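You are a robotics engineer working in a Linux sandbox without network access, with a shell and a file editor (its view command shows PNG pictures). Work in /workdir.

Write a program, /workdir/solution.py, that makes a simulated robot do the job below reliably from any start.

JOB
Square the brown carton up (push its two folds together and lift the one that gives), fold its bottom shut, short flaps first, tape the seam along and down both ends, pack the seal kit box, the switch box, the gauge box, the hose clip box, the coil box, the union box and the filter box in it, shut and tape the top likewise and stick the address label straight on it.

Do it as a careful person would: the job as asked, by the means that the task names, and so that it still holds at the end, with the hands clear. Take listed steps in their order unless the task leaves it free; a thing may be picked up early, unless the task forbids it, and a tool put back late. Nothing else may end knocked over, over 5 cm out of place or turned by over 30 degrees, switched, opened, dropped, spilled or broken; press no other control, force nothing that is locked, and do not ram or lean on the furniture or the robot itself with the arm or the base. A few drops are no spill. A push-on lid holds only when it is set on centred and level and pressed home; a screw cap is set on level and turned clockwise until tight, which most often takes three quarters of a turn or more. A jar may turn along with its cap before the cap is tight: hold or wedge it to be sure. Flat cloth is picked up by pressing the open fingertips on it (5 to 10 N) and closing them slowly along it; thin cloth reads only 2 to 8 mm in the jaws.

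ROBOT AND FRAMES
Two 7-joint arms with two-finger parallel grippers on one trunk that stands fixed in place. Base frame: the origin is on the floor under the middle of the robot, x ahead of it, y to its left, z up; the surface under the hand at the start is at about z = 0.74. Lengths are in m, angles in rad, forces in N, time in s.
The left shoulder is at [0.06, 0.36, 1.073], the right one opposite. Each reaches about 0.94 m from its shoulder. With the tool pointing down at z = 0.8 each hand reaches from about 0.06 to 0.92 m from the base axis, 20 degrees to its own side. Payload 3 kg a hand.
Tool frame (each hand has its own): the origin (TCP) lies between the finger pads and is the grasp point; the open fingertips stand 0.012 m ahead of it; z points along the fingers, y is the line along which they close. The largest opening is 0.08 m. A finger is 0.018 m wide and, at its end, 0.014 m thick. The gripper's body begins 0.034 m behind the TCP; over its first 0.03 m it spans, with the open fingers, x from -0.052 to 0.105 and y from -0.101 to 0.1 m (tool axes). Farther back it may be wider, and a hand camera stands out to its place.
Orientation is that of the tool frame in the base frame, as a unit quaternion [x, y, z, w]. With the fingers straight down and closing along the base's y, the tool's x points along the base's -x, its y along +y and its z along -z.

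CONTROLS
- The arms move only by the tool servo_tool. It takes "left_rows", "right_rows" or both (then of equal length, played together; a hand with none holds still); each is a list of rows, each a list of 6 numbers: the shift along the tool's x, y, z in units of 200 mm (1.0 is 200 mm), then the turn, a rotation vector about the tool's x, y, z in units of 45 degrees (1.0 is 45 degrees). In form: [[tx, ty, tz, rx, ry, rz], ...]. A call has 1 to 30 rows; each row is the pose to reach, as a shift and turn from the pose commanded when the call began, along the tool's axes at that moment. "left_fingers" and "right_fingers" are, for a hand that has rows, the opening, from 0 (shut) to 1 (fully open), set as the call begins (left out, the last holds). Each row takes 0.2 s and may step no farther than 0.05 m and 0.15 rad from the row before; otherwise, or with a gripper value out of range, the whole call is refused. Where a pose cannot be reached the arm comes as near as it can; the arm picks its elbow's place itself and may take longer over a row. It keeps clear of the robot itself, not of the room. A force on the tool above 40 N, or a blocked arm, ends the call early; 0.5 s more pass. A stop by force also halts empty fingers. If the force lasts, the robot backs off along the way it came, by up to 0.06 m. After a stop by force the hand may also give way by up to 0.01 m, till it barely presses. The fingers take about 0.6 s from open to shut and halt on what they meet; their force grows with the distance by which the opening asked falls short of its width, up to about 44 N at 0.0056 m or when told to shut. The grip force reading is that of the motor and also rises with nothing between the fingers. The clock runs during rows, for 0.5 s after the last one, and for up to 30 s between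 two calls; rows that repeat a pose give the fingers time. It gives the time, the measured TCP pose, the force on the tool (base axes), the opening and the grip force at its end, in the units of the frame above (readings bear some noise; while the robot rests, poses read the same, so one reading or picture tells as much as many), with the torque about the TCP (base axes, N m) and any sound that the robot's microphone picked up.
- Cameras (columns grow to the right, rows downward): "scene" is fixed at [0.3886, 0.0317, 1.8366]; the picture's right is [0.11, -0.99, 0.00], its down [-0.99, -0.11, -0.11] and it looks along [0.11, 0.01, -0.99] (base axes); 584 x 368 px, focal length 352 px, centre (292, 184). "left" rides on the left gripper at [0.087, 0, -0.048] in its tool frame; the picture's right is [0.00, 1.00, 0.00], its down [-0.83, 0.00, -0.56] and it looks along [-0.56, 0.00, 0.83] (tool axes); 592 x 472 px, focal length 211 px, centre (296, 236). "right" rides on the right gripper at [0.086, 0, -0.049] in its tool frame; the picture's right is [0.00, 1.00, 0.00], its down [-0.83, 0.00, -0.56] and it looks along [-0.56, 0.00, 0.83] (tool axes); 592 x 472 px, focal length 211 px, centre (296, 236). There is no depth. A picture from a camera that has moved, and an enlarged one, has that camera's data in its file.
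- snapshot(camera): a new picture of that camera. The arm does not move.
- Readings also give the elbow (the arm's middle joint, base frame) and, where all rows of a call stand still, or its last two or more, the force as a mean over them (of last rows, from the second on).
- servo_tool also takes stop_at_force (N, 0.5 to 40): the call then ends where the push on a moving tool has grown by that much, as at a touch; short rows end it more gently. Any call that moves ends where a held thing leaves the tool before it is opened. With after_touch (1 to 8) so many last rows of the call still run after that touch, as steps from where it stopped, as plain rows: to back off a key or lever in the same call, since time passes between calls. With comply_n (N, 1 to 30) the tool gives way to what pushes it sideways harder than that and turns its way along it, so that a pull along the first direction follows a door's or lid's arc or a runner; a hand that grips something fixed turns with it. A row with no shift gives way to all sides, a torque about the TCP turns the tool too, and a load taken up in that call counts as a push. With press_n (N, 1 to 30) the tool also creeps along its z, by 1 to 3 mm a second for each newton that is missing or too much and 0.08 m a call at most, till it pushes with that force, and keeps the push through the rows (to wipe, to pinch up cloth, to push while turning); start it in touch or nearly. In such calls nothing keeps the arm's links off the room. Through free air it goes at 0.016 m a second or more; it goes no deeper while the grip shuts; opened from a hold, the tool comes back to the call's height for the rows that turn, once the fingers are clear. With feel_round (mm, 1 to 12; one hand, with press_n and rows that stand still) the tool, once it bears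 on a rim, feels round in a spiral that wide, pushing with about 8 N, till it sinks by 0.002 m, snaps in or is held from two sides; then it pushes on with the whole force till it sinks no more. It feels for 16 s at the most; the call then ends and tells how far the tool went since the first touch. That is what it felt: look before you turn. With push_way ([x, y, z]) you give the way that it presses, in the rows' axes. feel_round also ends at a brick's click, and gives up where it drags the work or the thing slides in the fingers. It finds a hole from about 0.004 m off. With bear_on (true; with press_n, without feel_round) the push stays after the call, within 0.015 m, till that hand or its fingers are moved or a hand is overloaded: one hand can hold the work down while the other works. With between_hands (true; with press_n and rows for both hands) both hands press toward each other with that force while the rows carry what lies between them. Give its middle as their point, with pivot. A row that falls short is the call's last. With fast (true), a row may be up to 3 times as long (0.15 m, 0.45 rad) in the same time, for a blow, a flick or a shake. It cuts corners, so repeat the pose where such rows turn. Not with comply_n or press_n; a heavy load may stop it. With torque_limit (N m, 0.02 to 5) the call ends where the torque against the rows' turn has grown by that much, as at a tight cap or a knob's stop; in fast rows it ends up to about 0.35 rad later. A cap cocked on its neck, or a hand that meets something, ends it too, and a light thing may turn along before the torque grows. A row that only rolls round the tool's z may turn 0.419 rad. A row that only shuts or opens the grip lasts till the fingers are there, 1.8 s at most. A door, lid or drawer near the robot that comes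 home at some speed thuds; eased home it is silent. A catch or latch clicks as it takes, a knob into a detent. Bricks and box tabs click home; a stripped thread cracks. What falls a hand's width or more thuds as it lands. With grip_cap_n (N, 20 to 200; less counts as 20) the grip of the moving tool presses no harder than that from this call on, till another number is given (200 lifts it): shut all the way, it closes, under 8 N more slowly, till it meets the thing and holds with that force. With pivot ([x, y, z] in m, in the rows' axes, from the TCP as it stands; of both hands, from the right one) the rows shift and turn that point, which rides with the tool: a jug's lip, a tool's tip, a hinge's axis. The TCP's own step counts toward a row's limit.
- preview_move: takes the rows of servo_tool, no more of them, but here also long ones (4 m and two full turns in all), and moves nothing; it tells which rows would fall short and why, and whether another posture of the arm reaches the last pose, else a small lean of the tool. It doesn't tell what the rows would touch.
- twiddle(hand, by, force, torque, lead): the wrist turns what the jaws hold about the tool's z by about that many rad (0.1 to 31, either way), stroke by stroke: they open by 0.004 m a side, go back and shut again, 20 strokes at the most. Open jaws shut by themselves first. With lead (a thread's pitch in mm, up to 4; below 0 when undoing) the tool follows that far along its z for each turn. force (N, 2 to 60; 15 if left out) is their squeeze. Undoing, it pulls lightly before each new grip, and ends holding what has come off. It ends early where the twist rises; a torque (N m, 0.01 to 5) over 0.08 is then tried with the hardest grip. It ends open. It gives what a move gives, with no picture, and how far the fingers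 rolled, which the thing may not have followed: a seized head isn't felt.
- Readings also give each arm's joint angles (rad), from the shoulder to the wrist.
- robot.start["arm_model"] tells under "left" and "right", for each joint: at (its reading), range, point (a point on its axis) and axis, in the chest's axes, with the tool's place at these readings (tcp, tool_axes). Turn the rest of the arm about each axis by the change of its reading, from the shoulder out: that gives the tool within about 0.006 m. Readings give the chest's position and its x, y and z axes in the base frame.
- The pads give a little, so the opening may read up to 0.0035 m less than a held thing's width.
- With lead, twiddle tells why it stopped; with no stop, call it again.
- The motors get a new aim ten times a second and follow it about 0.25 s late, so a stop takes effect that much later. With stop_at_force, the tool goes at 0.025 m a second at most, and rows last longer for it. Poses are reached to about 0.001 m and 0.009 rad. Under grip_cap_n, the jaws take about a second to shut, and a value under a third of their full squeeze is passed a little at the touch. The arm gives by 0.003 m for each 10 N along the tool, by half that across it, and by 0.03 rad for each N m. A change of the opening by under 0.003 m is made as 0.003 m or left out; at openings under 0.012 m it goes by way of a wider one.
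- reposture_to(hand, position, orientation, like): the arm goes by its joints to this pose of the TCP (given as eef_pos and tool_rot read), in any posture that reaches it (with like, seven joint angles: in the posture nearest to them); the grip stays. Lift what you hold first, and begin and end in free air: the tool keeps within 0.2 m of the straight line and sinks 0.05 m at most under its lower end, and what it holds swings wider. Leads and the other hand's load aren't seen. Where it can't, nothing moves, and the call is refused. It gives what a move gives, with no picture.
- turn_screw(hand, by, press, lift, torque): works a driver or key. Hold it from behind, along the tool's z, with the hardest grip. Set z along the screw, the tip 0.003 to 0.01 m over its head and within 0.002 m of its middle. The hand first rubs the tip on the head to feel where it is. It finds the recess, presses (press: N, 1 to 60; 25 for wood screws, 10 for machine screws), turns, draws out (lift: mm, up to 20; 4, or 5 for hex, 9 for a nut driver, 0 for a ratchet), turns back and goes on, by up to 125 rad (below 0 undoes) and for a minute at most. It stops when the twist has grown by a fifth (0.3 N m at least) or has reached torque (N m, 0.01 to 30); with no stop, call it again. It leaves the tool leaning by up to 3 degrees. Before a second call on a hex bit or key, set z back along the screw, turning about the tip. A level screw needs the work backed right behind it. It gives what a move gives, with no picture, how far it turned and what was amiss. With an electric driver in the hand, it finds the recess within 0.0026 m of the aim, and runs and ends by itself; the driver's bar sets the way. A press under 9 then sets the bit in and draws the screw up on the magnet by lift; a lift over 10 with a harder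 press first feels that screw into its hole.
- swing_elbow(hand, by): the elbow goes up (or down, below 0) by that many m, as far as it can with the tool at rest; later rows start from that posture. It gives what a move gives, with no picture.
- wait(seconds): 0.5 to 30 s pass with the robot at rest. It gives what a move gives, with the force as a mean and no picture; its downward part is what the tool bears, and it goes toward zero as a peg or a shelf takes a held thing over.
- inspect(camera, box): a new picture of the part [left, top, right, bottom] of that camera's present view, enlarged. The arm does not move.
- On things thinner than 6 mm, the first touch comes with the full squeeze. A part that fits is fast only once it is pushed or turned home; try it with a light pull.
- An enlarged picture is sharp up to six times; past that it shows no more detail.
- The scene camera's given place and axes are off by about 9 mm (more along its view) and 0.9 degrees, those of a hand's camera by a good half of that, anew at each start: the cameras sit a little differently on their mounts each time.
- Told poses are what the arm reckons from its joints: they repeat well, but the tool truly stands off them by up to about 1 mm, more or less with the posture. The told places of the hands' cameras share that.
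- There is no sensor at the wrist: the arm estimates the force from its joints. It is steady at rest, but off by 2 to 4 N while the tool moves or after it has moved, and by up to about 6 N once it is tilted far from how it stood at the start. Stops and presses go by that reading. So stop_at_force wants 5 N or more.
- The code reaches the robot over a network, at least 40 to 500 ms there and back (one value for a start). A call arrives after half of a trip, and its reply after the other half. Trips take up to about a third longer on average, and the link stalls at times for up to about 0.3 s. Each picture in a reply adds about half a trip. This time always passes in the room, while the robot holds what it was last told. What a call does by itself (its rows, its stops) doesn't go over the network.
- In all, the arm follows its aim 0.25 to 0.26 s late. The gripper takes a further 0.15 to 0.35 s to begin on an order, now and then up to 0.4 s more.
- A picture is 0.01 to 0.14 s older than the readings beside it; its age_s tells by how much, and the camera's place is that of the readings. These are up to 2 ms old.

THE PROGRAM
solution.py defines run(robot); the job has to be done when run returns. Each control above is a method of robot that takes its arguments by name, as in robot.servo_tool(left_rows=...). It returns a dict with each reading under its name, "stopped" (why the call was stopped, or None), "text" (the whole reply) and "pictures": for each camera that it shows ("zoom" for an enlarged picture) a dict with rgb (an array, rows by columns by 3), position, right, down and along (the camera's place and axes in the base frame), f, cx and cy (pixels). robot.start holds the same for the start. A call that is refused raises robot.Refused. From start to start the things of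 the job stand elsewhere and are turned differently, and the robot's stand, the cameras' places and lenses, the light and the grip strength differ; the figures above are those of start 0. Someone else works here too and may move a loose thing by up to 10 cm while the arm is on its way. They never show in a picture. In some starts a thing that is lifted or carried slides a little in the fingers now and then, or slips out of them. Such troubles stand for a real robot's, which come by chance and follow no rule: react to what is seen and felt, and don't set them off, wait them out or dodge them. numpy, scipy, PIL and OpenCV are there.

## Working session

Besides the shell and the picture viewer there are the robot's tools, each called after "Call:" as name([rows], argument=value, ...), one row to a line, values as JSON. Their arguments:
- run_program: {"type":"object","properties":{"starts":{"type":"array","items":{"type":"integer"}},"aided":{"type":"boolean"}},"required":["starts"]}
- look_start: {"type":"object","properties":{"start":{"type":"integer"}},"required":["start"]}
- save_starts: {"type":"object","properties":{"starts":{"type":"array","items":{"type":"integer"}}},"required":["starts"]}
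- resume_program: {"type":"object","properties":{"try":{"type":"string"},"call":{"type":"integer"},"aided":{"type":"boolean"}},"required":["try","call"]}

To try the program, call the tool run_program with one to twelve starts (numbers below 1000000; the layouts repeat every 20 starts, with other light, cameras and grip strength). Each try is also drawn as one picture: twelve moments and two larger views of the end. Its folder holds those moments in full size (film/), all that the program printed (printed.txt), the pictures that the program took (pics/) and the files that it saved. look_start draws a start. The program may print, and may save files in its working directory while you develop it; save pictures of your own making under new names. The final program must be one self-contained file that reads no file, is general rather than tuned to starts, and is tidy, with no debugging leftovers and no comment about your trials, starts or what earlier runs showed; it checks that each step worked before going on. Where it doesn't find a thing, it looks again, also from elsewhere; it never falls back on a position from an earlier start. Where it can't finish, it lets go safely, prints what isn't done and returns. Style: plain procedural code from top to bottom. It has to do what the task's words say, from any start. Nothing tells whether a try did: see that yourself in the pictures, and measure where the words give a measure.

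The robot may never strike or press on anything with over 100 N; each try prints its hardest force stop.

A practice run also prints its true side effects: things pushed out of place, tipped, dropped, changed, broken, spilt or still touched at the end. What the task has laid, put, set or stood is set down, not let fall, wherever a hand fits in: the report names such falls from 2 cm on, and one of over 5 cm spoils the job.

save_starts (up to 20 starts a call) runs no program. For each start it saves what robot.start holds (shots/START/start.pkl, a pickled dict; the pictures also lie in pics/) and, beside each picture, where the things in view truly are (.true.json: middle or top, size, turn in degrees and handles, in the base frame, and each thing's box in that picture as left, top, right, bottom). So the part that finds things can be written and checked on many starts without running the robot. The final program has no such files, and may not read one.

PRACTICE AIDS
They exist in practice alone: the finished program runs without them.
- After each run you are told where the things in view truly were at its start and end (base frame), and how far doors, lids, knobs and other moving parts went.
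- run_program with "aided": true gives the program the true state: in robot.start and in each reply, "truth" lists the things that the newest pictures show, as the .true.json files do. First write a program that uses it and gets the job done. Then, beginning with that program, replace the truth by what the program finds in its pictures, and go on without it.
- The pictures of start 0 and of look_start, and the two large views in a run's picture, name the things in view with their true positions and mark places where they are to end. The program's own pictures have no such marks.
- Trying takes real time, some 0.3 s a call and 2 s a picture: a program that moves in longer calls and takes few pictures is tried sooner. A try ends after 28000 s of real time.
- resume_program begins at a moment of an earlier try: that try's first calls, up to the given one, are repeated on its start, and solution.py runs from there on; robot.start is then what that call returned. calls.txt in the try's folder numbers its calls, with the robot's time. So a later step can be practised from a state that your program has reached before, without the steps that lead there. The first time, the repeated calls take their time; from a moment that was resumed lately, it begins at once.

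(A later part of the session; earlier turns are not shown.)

View /tmp/a.png

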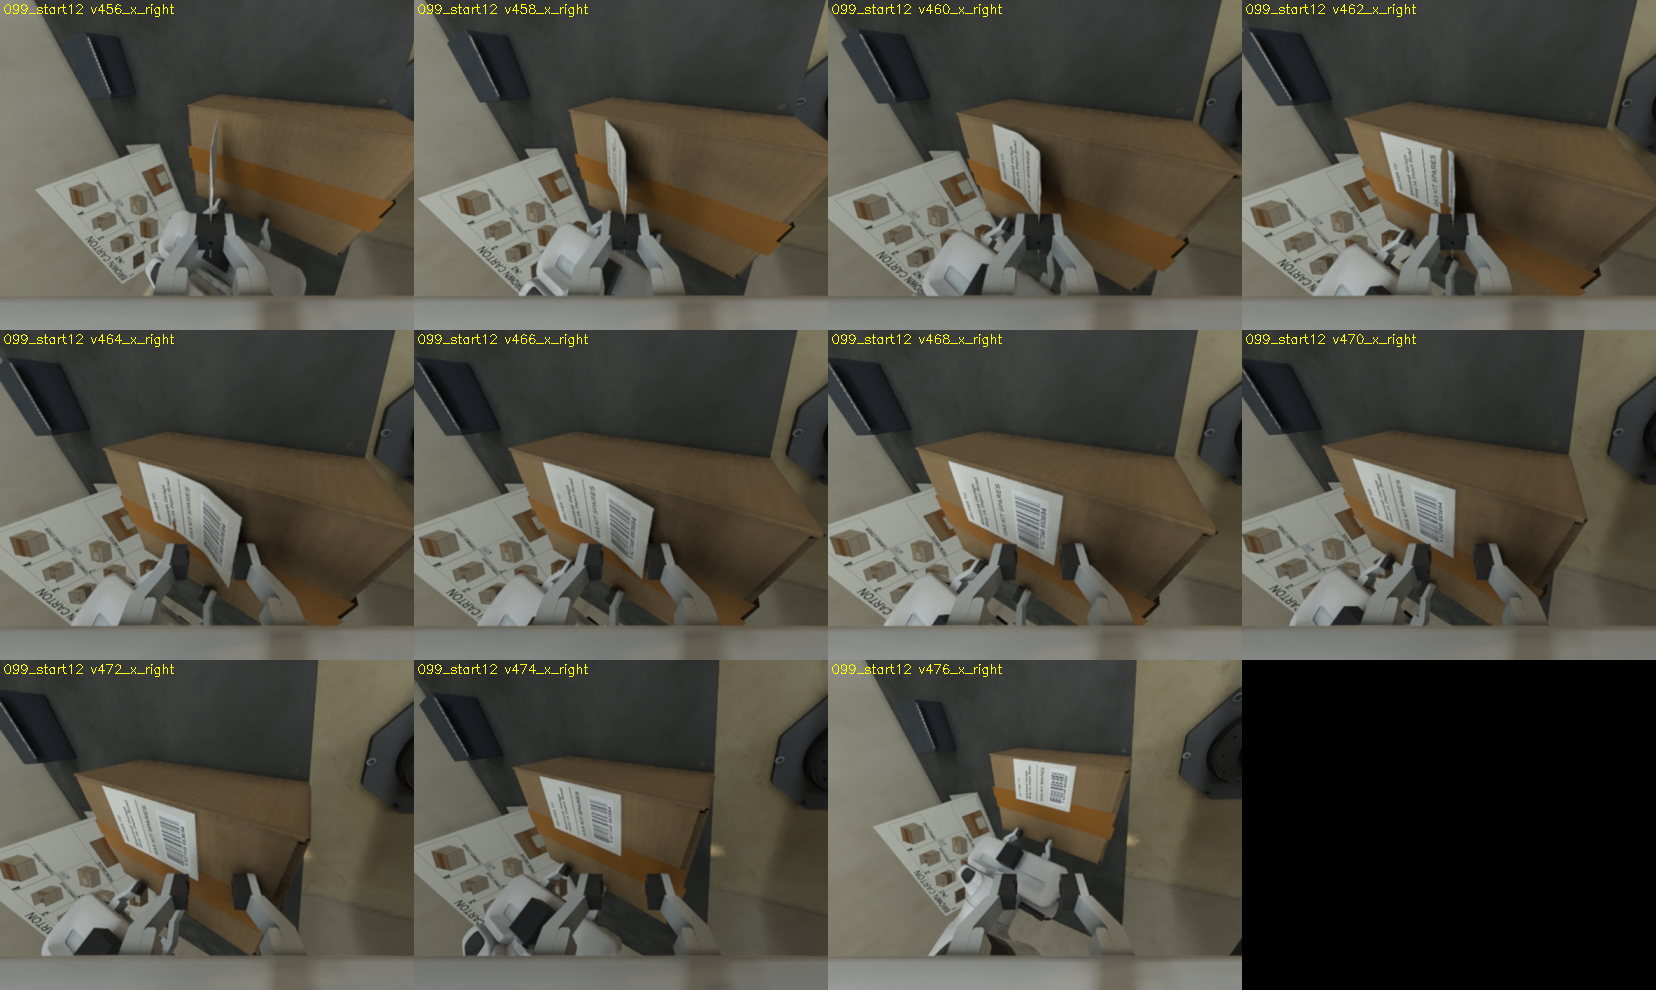

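```bash
cd /workdir; cat dev/p21.py | head -50 | cut -c1-220; cat dev/lab.py | head -40 | cut -c1-200; cat dev/o.py | head -60 | cut -c1-200
```

```text
def run(robot):
    begin(robot); load_arms(robot.start)
    c=A([0.79,-0.30,0.815]); u=A([1.,0,0]); end=c-0.057*u; h='right'
    def P(tip,b):
        R=fx(u*cos(b)-Z*sin(b),np.cross(u,Z)); return A(tip)-0.012*R[:,2],R
    def st(tag):
        hb(h,tag); print('    ',S['r'][h+'_joint angles']); pic=snap('left'); tprint('address'); zoom_at('left',pic,pose(h)[0]+0.04*u,100,'z_'+tag)
    hinge=end+0.038*u; b=40
    tip=end+0.023*u+0.018*Z
    p,R=P(tip+[-0.03,0,0.07],b); q,e=ik(h,p,R,[1.24,1.3,-1.15,1.9,2.6,0.53,-3.04],pull=0.02); print(q,e)
    repost(h,p,R,q)
    peek('left',A([0.66,0.0,0.90]),A([0.66,-0.24,0.8]),'v0')
    go(h,*P(tip+[-0.03,0,0.0],b),w=0.05); go(h,*P(tip+[0,0,-0.008],b),step=0.008); st('1at')
    go(h,*P(tip,b),step=0.004); go(h,w=0); go(h); st('2shut')
    go(h,*P(tip+[0,0,0.03],b),step=0.006); go(h,*P(tip+[0,0,0.1],b),step=0.02); st('2up')
    H=A([0.53,-0.18,0.7545]); b=60
    def arc(dx,dz): return P(H+u*dx+Z*dz+0.022*(-u*cos(b)+Z*sin(b)),b)
    p,R=arc(0.03,0.15); q,e=ik(h,p,R,[1.2,0.8,-1.0,2.4,1.9,0.6,-2.4],pull=0.02); print(q,e)
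    repost(h,p,R,q); st('3over')
    play({h:[arc(0.076-0.076*cos(a),0.076*sin(a)+0.002) for a in L(65,45,4)]}); st('4touch')
    play({h:[arc(0.076-0.076*cos(a),0.076*sin(a)+0.002) for a in L(45,25,6)]}); st('4touch2')
    play({h:[arc(0.076-0.076*cos(a),0.076*sin(a)+0.001) for a in L(25,0,6)]}); st('5laid')
    go(h,w=0.03); go(h); st('6open')
    go(h,*arc(-0.015,-0.004),step=0.004); st('7back')
    go(h,*arc(-0.04,0.03),step=0.008); st('8away')
    go(h,*arc(-0.04,0.1)); st('9away')
exec(open('/workdir/dev/o.py').read())
print(state['arms']['right']['range'].T)
def pinch(label,cam,back=0,height=0):
    return label@tool([-0.034-back,0,FEEDER_TOP+0.018+height],[cos(40),0,-sin(40)],cam*Y)@shift(0,0,-0.012)
def over(carton,cam,x,height,y=-0.044):
    return carton@tool([x-0.015,y,TOP_RIM+CARD+height],[cos(60),0,-sin(60)],cam*Y)@shift(0,0,-0.034)
for c in ((0.545,-0.08,30),(0.48,-0.03,30),(0.51,-0.08,30),(0.48,-0.08,-15),(0.54,-0.08,-15)):
    C=ground(*c)
    for cam in (1,-1):
        r,q=plan_posture('right',[over(C,cam,0.045,0.16),over(C,cam,0.045,0.07),over(C,cam,0,0),over(C,cam,-0.04,0.03),over(C,cam,-0.04,0.15)],True)
        print(c,cam,'%.2f'%r,q)
for k in range(20):
    T=layout(k); l=T['address label']; L=ground(*l['centre'][:2],wrap(l['yaw']+90,180)); out=[]
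    for cam in (1,-1):
        r,q=plan_posture('right',[pinch(L,cam,0.03,0.08),pinch(L,cam,0.03),pinch(L,cam),pinch(L,cam,0,0.16)],True)
        out+=['%.2f'%r,q]
    print(k,np.array(place_of(L)),*out)
"""kinematic dry run of the real sources with stubbed vision"""
import pickle,types,time,sys,json,glob,os
os.chdir('/workdir')
for f in ('a_base','b_const','c_steps','d1_fit','d2_see','e_job'): exec(compile(open('src/%s.py'%f).read(),f,'exec'))
sys.path.insert(0,'/workdir/dev')
from layouts import things as layout_things
np.set_printoptions(precision=2,suppress=True,linewidth=170)
Q={}; LOW={}; GAP={}
def reset():
    begin(types.SimpleNamespace(start=pickle.load(open('/workdir/shots/6/start.pkl','rb'))))
    Q.update({h:np.array(state['reply'][h+'_joint angles']) for h in HANDS}); LOW.clear()
    state['aim']={h:arm_chain(h,Q[h])[0] for h in HANDS}
def pose_of(h): return state['aim'][h] if 'aim' in state else np.eye(4)
def note(h,r,tag):
    if r<LOW.get(h,(9,))[0]: LOW[h]=(round(float(r),2),tag,Q[h].copy())
def move(paths,step=0.045,grip=None,touch=None):
    for h,path in paths.items():
        for k,P in enumerate(path):
            a=state['aim'][h]; d,an=apart(a,P)
            if touch==6: P=blend(a,P,0.3)
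            for part in steps(0,1,1+int(max(d/0.06,an/0.25))):
                Q[h],r=solve_arm(h,blend(a,P,part),Q[h],5,0.1); note(h,r,(sys._getframe(2).f_code.co_name,*np.round(P[:3,3],2).tolist()))
            state['aim'][h]=P
    return touch==6
def travel(h,*path,wrist_over=False):
    r,q=plan_posture(h,path,wrist_over)
    if q is None: print('  NO POSTURE',h,sys._getframe(1).f_code.co_name,path[0][:3,3]); return
    Q[h]=q; state['aim'][h]=path[0]
def call(*a,**k): pass
def opening(h): return GAP.get(h,0.022)
for _n in ('confirm_carton','see_gun','confirm_gun','see_gun_tilt','see_label','confirm_label'): globals()[_n]=lambda *a:None
handle_tilt=lambda:0
def confirm_box(n): return state['boxes'][n]
_pb=pick_box
def pick_box(name,g,onward):
    GAP['left']=grasp_width(name,state['boxes'][name],g); return _pb(name,g,onward)
def rep(tag,least=9):
    if min([v[0] for v in LOW.values()]+[9])<least: print(tag,*['%s %s'%(h[0],v) for h,v in sorted(LOW.items()) if v[0]<least])
    LOW.clear()
def layout(k):
    reset(); T=layout_things(k); c=T['brown carton']; l=T['address label']
    return T
reset()
```

```bash
cd /workdir && wc -l src/*.py && ls dev
```

```text
  280 src/a_base.py
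   78 src/b_const.py
  502 src/c_steps.py
  234 src/d1_fit.py
  261 src/d2_see.py
  362 src/e_job.py
 1717 total
body.py
brief.sh
build.py
collect.py
dry.py
ed.py
far.py
grid.py
gunlog.py
hooks.py
inhand.py
kin.py
kinlib.py
lab.py
layouts.py
lg.sh
lib0.py
loc.py
log.py
mk.sh
mont.py
o.py
off.py
p1.py
p10.py
p11.py
p12.py
p13.py
p14.py
p15.py
p16.py
p17.py
p18.py
p19.py
p2.py
p20.py
p21.py
p22.py
p3.py
p4.py
p5.py
p6.py
p7.py
p8.py
p9.py
peek.py
pv.py
sq.py
sq2.py
steps.py
sw.py
sw2.py
tab.py
tour.py
tp.py
tri.py
truth20.pkl
v.py
x1.py
x2.py
```

```bash
cd /workdir && cat src/a_base.py src/b_const.py
```

```text
"""Square a carton, tape its bottom, pack seven boxes, tape its top and label it.

Poses are 4 x 4 matrices in the base frame, lengths are in metres and angles in degrees.
The carton's frame lies on the floor under its middle, with x along the seam and z up.
"""
from contextlib import suppress
from itertools import chain, islice

import cv2
import numpy as np
from scipy.optimize import least_squares
from scipy.spatial.transform import Rotation

HANDS = {"left": 1, "right": -1}
X, Y, Z = np.eye(3)
TABLE = 0.74
state = {}


class Failed(Exception):
    """A move or a step could not be done."""


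class GivenUp(Exception):
    """A step could not be done in several tries."""


# ---------------------------------------------------------------- geometry

def sin(degrees):
    return np.sin(np.radians(degrees))


def cos(degrees):
    return np.cos(np.radians(degrees))


def unit(vector):
    return np.asarray(vector, float) / np.linalg.norm(vector)


def wrap(degrees, period=360.0):
    return (degrees + period / 2) % period - period / 2


def shift(x, y, z):
    pose = np.eye(4)
    pose[:3, 3] = x, y, z
    return pose


def turn(axis, degrees):
    cross = np.array([[0, -axis[2], axis[1]], [axis[2], 0, -axis[0]], [-axis[1], axis[0], 0]])
    pose = np.eye(4)
    pose[:3, :3] += sin(degrees) * cross + (1 - cos(degrees)) * cross @ cross
    return pose


def ground(x, y, yaw):
    return shift(x, y, 0) @ turn(Z, yaw)


def yaw_of(pose):
    return np.degrees(np.arctan2(pose[1, 0], pose[0, 0]))


def carry(pose, points):
    return np.asarray(points, float) @ pose[:3, :3].T + pose[:3, 3]


def raised(pose, height):
    return shift(0, 0, height) @ pose


def tool(position, along, camera):
    """A hand pose with the fingers pointing along one direction and the camera toward another."""
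    z = unit(along)
    y = unit(np.cross(z, camera))
    pose = shift(*position)
    pose[:3, :3] = np.column_stack([np.cross(y, z), y, z])
    return pose


def down(x, y, z, yaw=0.0):
    """A hand pose with the fingers straight down; at yaw 0 the camera is on the robot's side."""
    return shift(x, y, z) @ turn(Z, yaw) @ tool([0, 0, 0], -Z, -X)


def twist(start, end):
    """The rotation vector from one pose to another, in the axes of the first."""
    return Rotation.from_matrix(start[:3, :3].T @ end[:3, :3]).as_rotvec()


def apart(start, end):
    return np.linalg.norm(end[:3, 3] - start[:3, 3]), np.linalg.norm(twist(start, end))


def blend(start, end, part):
    pose = shift(*(start[:3, 3] + part * (end[:3, 3] - start[:3, 3])))
    pose[:3, :3] = start[:3, :3] @ Rotation.from_rotvec(part * twist(start, end)).as_matrix()
    return pose


def steps(first, last, count):
    return np.linspace(first, last, count + 1)[1:]


# ---------------------------------------------------------------- arms

def call(control, **arguments):
    try:
        reply = getattr(state["robot"], control)(**arguments)
    except state["robot"].Refused as refusal:
        raise Failed(f"the robot refused a move ({refusal})") from refusal
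    state["reply"] = {**state["reply"], **reply}
    return reply


def pose_of(hand):
    pose = shift(*state["reply"][hand + "_eef_pos"])
    pose[:3, :3] = Rotation.from_quat(state["reply"][hand + "_tool_rot"]).as_matrix()
    return pose


def opening(hand):
    return state["reply"][hand + "_gripper_width"]


def force_on(hand):
    return np.array(state["reply"][hand + "_ft_force"], float)


def holds(hand):
    """Whether the fingers are shut on something."""
    return state["grips"][hand] == 0 and opening(hand) > 0.008


def move(paths, step=0.045, grip=None, touch=None):
    """Lead hands through lists of poses together, by at most `step` a row (one value or one a pose).

    With `touch` the move ends where the push has grown by that many newtons, and tells if it did.
    """
    count = max(len(path) for path in paths.values())
    paths = {hand: [state["aim"][hand]] + list(path) + [path[-1]] * (count - len(path))
             for hand, path in paths.items()}
    rows = []
    for index, limit in enumerate(np.broadcast_to(step, count)):
        gaps = np.array([apart(path[index], path[index + 1]) for path in paths.values()])
        pieces = int(np.ceil(max(1, gaps[:, 0].max() / limit, gaps[:, 1].max() / min(0.14, 14 * limit))))
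        rows += [{hand: blend(path[index], path[index + 1], part) for hand, path in paths.items()}
                 for part in steps(0, 1, pieces)]
    while rows:
        aim = state["aim"]
        size = next((index for index, row in enumerate(rows[:30])
                     if any(apart(aim[hand], row[hand])[1] > 2.8 for hand in row)), 30)
        batch, rows = rows[:size], rows[size:]
        arguments = {} if touch is None else {"stop_at_force": touch}
        for hand in paths:
            back = np.linalg.inv(aim[hand])
            arguments[hand + "_rows"] = [[*map(float, (back @ row[hand])[:3, 3] / 0.2),
                                          *map(float, twist(aim[hand], row[hand]) / (np.pi / 4))] for row in batch]
            if grip is not None:
                arguments[hand + "_fingers"] = state["grips"][hand] = float(np.clip(grip / 0.08, 0, 1))
        stopped = call("servo_tool", **arguments)["stopped"]
        misses = np.array([apart(pose_of(hand), batch[-1][hand]) for hand in paths])
        astray = misses[:, 0].max() > 0.018 or misses[:, 1].max() > 0.09
        aim.update({hand: pose_of(hand) for hand in (HANDS if stopped else paths)} if stopped or astray else batch[-1])
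        if stopped and touch is not None:
            return True
        if stopped or astray:
            raise Failed(stopped or "a hand fell short of its pose")
    return False


def go(hand, *poses, **options):
    return move({hand: poses or [state["aim"][hand]]}, **options)


def set_grip(hand, width):
    go(hand, *[state["aim"][hand]] * 4, grip=width)


def arm_chain(hand, joints):
    """The hand's pose at these joint angles (rad), and how it changes with each of them."""
    model, chest = state["arms"][hand], state["chest"]
    pose, points, axes = chest, [], []
    for point, axis, change in zip(model["point"], model["axis"], joints - model["at"]):
        points.append(carry(pose, point))
        axes.append(pose[:3, :3] @ axis)
        swing = turn(axis, np.degrees(change))
        swing[:3, 3] = point - swing[:3, :3] @ point
        pose = pose @ swing
    pose = pose @ tool(model["tcp"], model["tool_axes"][2], model["tool_axes"][0])
    axes = np.array(axes)
    return pose, np.vstack([np.cross(axes, pose[:3, 3] - points).T, 0.3 * axes.T])


def solve_arm(hand, goal, joints, rounds, pull):
    """Joint angles near the given ones that reach a pose, and how much room they leave (below 0: none)."""
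    low, high = state["arms"][hand]["range"].T
    for remaining in range(rounds, -1, -1):
        pose, slopes = arm_chain(hand, joints)
        error = np.r_[goal[:3, 3] - pose[:3, 3], 0.3 * pose[:3, :3] @ twist(pose, goal)]
        if not remaining:
            break
        inverse = slopes.T @ np.linalg.inv(slopes @ slopes.T + 1e-4 * np.eye(6))
        change = inverse @ error
        if remaining > 3:
            strain = 3 * ((2 * joints - low - high) / (high - low)) ** 5 + joints * np.eye(7)[2]
            change -= pull * (np.eye(7) - inverse @ slopes) @ strain
        joints = np.clip(joints + change / max(1, np.abs(change).max() / 0.3), low, high)
    room = min(np.minimum(joints - low, high - joints).min(), 5 * np.linalg.svd(slopes)[1][-1], 0.45)
    return joints, room if np.linalg.norm(error) < 0.003 else -np.linalg.norm(error)


def plan_posture(hand, path, wrist_over=False):
    """The posture at the first pose of a path that leaves the joints most room all along it."""
    seeds = [[0.3, 0.3, 0, 2, forearm, 1.2, roll] for forearm in (0, 1.5, -1.5) for roll in (-2.5, -0.8, 1.0)]
    if wrist_over:
        seeds += [[1.2, 1.2, -1.15, 1.9, 2.5, 0.6, -3], [0, 0.7, 0.1, 1.9, -2.2, 0.5, 0.9], [1, 1.2, -1, 2, 0, -0.2, -0.5]]
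    best, tried = (-9.0, -9.0, None), []
    for seed in seeds:
        first, room = solve_arm(hand, path[0], np.array(seed, float), 30, 0.02 if wrist_over else 0.15)
        if room < 0 or any(np.abs(first - other).max() < 0.3 for other in tried):
            continue
        tried.append(first)
        joints = first
        for start, end in zip(path, path[1:]):
            distance, angle = apart(start, end)
            for part in steps(0, 1, 1 + int(max(distance / 0.1, angle / 0.4))):
                joints, here = solve_arm(hand, blend(start, end, part), joints, 5, 0.1)
                room = min(room, here)
        merit = room - 0.04 * abs(first[2]) - 0.02 * abs(first[4]) - 0.01 * abs(first[6] + 0.8)
        if merit > best[0]:
            best = merit, room, first
    return best[1:]


def travel(hand, *path, wrist_over=False):
    """Swing the arm through free air to the first pose of a path, in a posture that suits the rest."""
    joints = plan_posture(hand, path, wrist_over)[1]
    if joints is None:
        raise Failed(f"the {hand} arm cannot reach its place")
    quaternion = Rotation.from_matrix(path[0][:3, :3]).as_quat()
    stopped = call("reposture_to", hand=hand, position=path[0][:3, 3].tolist(),
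                   orientation=quaternion.tolist(), like=joints.tolist())["stopped"]
    state["aim"][hand] = pose_of(hand)
    if stopped:
        raise Failed(stopped)


def rest_pose(hand):
    """Where a hand waits: high beside the work, with the carton in its camera's view."""
    x, y = state["spot"]
    return shift(x - 0.09, y + 0.27 * HANDS[hand], TABLE + 0.42) @ turn(X, -15 * HANDS[hand]) @ down(0, 0, 0)


def visit(hand, pose):
    distance, angle = apart(pose_of(hand), pose)
    if distance > 0.012 or angle > 0.06:
        travel(hand, pose)


def park(*hands):
    for hand in hands or HANDS:
        visit(hand, rest_pose(hand))


def begin(robot):
    start = robot.start
    chest = tool(start["chest position"], start["chest axes"][2], start["chest axes"][0])
    arms = {hand: {key: np.array(value, float) for key, value in model.items()}
            for hand, model in start["arm_model"].items()}
    for model in arms.values():
        model["axis"] /= np.linalg.norm(model["axis"], axis=1, keepdims=True)
    state.clear()
    state.update(robot=robot, reply=start, chest=chest, arms=arms, spot=(0.5, -0.1), greys={}, boxes=dict.fromkeys(BOXES),
                 grips=dict.fromkeys(HANDS, 1.0), mounts=dict.fromkeys(HANDS, np.eye(4)))
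    state["aim"] = {hand: pose_of(hand) for hand in HANDS}


# ---------------------------------------------------------------- the things

CARD, FLAP, SLOT = 0.0035, 0.086, 0.003
HALF_LONG, HALF_SHORT = 0.12, 0.0853
FLAT_RACK = 2.1                                         # angle between the walls of the flat carton
BOTTOM_RIM, TOP_RIM = TABLE + 0.1865, TABLE + 0.1025    # height of the long flaps' creases, for either end up
CAMERA_OFFSET = 0.0265                                  # a hand fits in the carton this far off its middle
GUN_GRIP, ROLLER, ROLL = 0.059, (0.2327, -0.0364), (0.13, 0.0265)    # from the middle of the gun's handle
ROLLER_RADIUS, ROLL_RADIUS = 0.0115, 0.0543
FEEDER_TOP = TABLE + 0.075
TAPING_YAW, PACKING_YAW, LABEL_YAW = 28, -26, -15

# "stow": the lane, the box's distance from the seam, the hand's lean, the height of what the box
# rests on, and the opening to which the fingers spread to push the box to the carton's end.
BOXES = {
    "seal kit box": {"colour": "orange", "size": (0.090, 0.052, 0.024), "stow": (1, 0.032, 25, 0.0035, 0)},
    "switch box": {"colour": "purple", "size": (0.072, 0.042, 0.028), "stow": (1, 0.036, 25, 0.031, 0.08)},
    "gauge box": {"colour": "white", "size": (0.055, 0.055, 0.036), "stow": (-1, 0.047, 25, 0.0035, 0.066)},
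    "hose clip box": {"colour": "red", "size": (0.060, 0.048, 0.030), "stow": (-1, 0.037, 0, 0.0035, 0)},
    "coil box": {"colour": "blue", "size": (0.052, 0.046, 0.040), "stow": (1, 0.034, 0, 0.0035, 0)},
    "union box": {"colour": "green", "size": (0.058, 0.040, 0.026), "stow": (1, 0.034, 0, 0.0435, 0)},
    "filter box": {"colour": "yellow", "size": (0.042, 0.042, 0.038), "stow": (-1, 0.034, 0, 0.0335, 0)},
}


# ---------------------------------------------------------------- room for the hands

def block(pose, *half_size):
    return np.linalg.inv(pose), np.array(half_size)


def box_block(name, box):
    half = np.array(BOXES[name]["size"]) / 2
    return block(raised(box, TABLE + half[2]), *half)


def carton_block(carton, height):
    return block(raised(carton, TABLE + height / 2), 0.13, 0.095, height / 2)


def fixed_blocks():
    """The table, the label feeder, and the leaflet that leans back at the table's far side."""
    leaflet = shift(state["leaflet"], 0.1, TABLE) @ turn(Y, 27) @ shift(0.05, 0, 0.15)
    return [block(shift(0.6, 0, TABLE - 0.5), 1, 1, 0.5), block(leaflet, 0.05, 0.5, 0.15),
            block(state["feeder"] @ shift(0.014, 0, TABLE), 0.073, 0.062, FEEDER_TOP - TABLE + 0.012)]


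def hand_blocks(hand):
    """The gripper's body, its camera and the wrist."""
    pose = state["aim"][hand]
    return [block(pose @ shift(0, 0, -0.065), 0.032, 0.104, 0.035), block(pose @ shift(0, 0, -0.2), 0.055, 0.055, 0.1),
            block(pose @ shift(CAMERA_OFFSET, 0, -0.065), 0.079, 0.03, 0.035)]


def clearance(points, blocks):
    return min((np.abs(carry(back, points)) - half).max(axis=1).min() for back, half in blocks)


def grid_points(half_x, half_y, heights, count=5):
    spread = np.linspace(-1, 1, count)
    return np.array([[half_x * x, half_y * y, z] for x in spread for y in spread for z in heights])


def hand_points(gap):
    """Points on the fingers, the gripper's body and the camera, in the hand's frame."""
    fingers = [[x, side * (gap / 2 + thick), z] for x in (-0.009, 0, 0.009) for side in (1, -1)
               for thick, z in ((0, 0.012), (0.014, 0.012), (0.024, -0.015))]
    return np.vstack([fingers, grid_points(0.032, 0.1, (-0.034, -0.09)),
                      grid_points(0.0785, 0.03, (-0.034, -0.09)) + CAMERA_OFFSET * X])


def skim(path, points, blocks, margin=0.02):
    """Raise the poses of a path just enough that the hand and its load pass over what is in the way."""
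    heights = [next((height for height in np.arange(0, 0.35, 0.01)
                     if clearance(carry(raised(pose, height), points), blocks) > margin), 0.35) for pose in path]
    return [raised(pose, max(height - 0.03 * max(0, abs(index - other) - 1) for other, height in enumerate(heights)))
            for index, pose in enumerate(path)]
```

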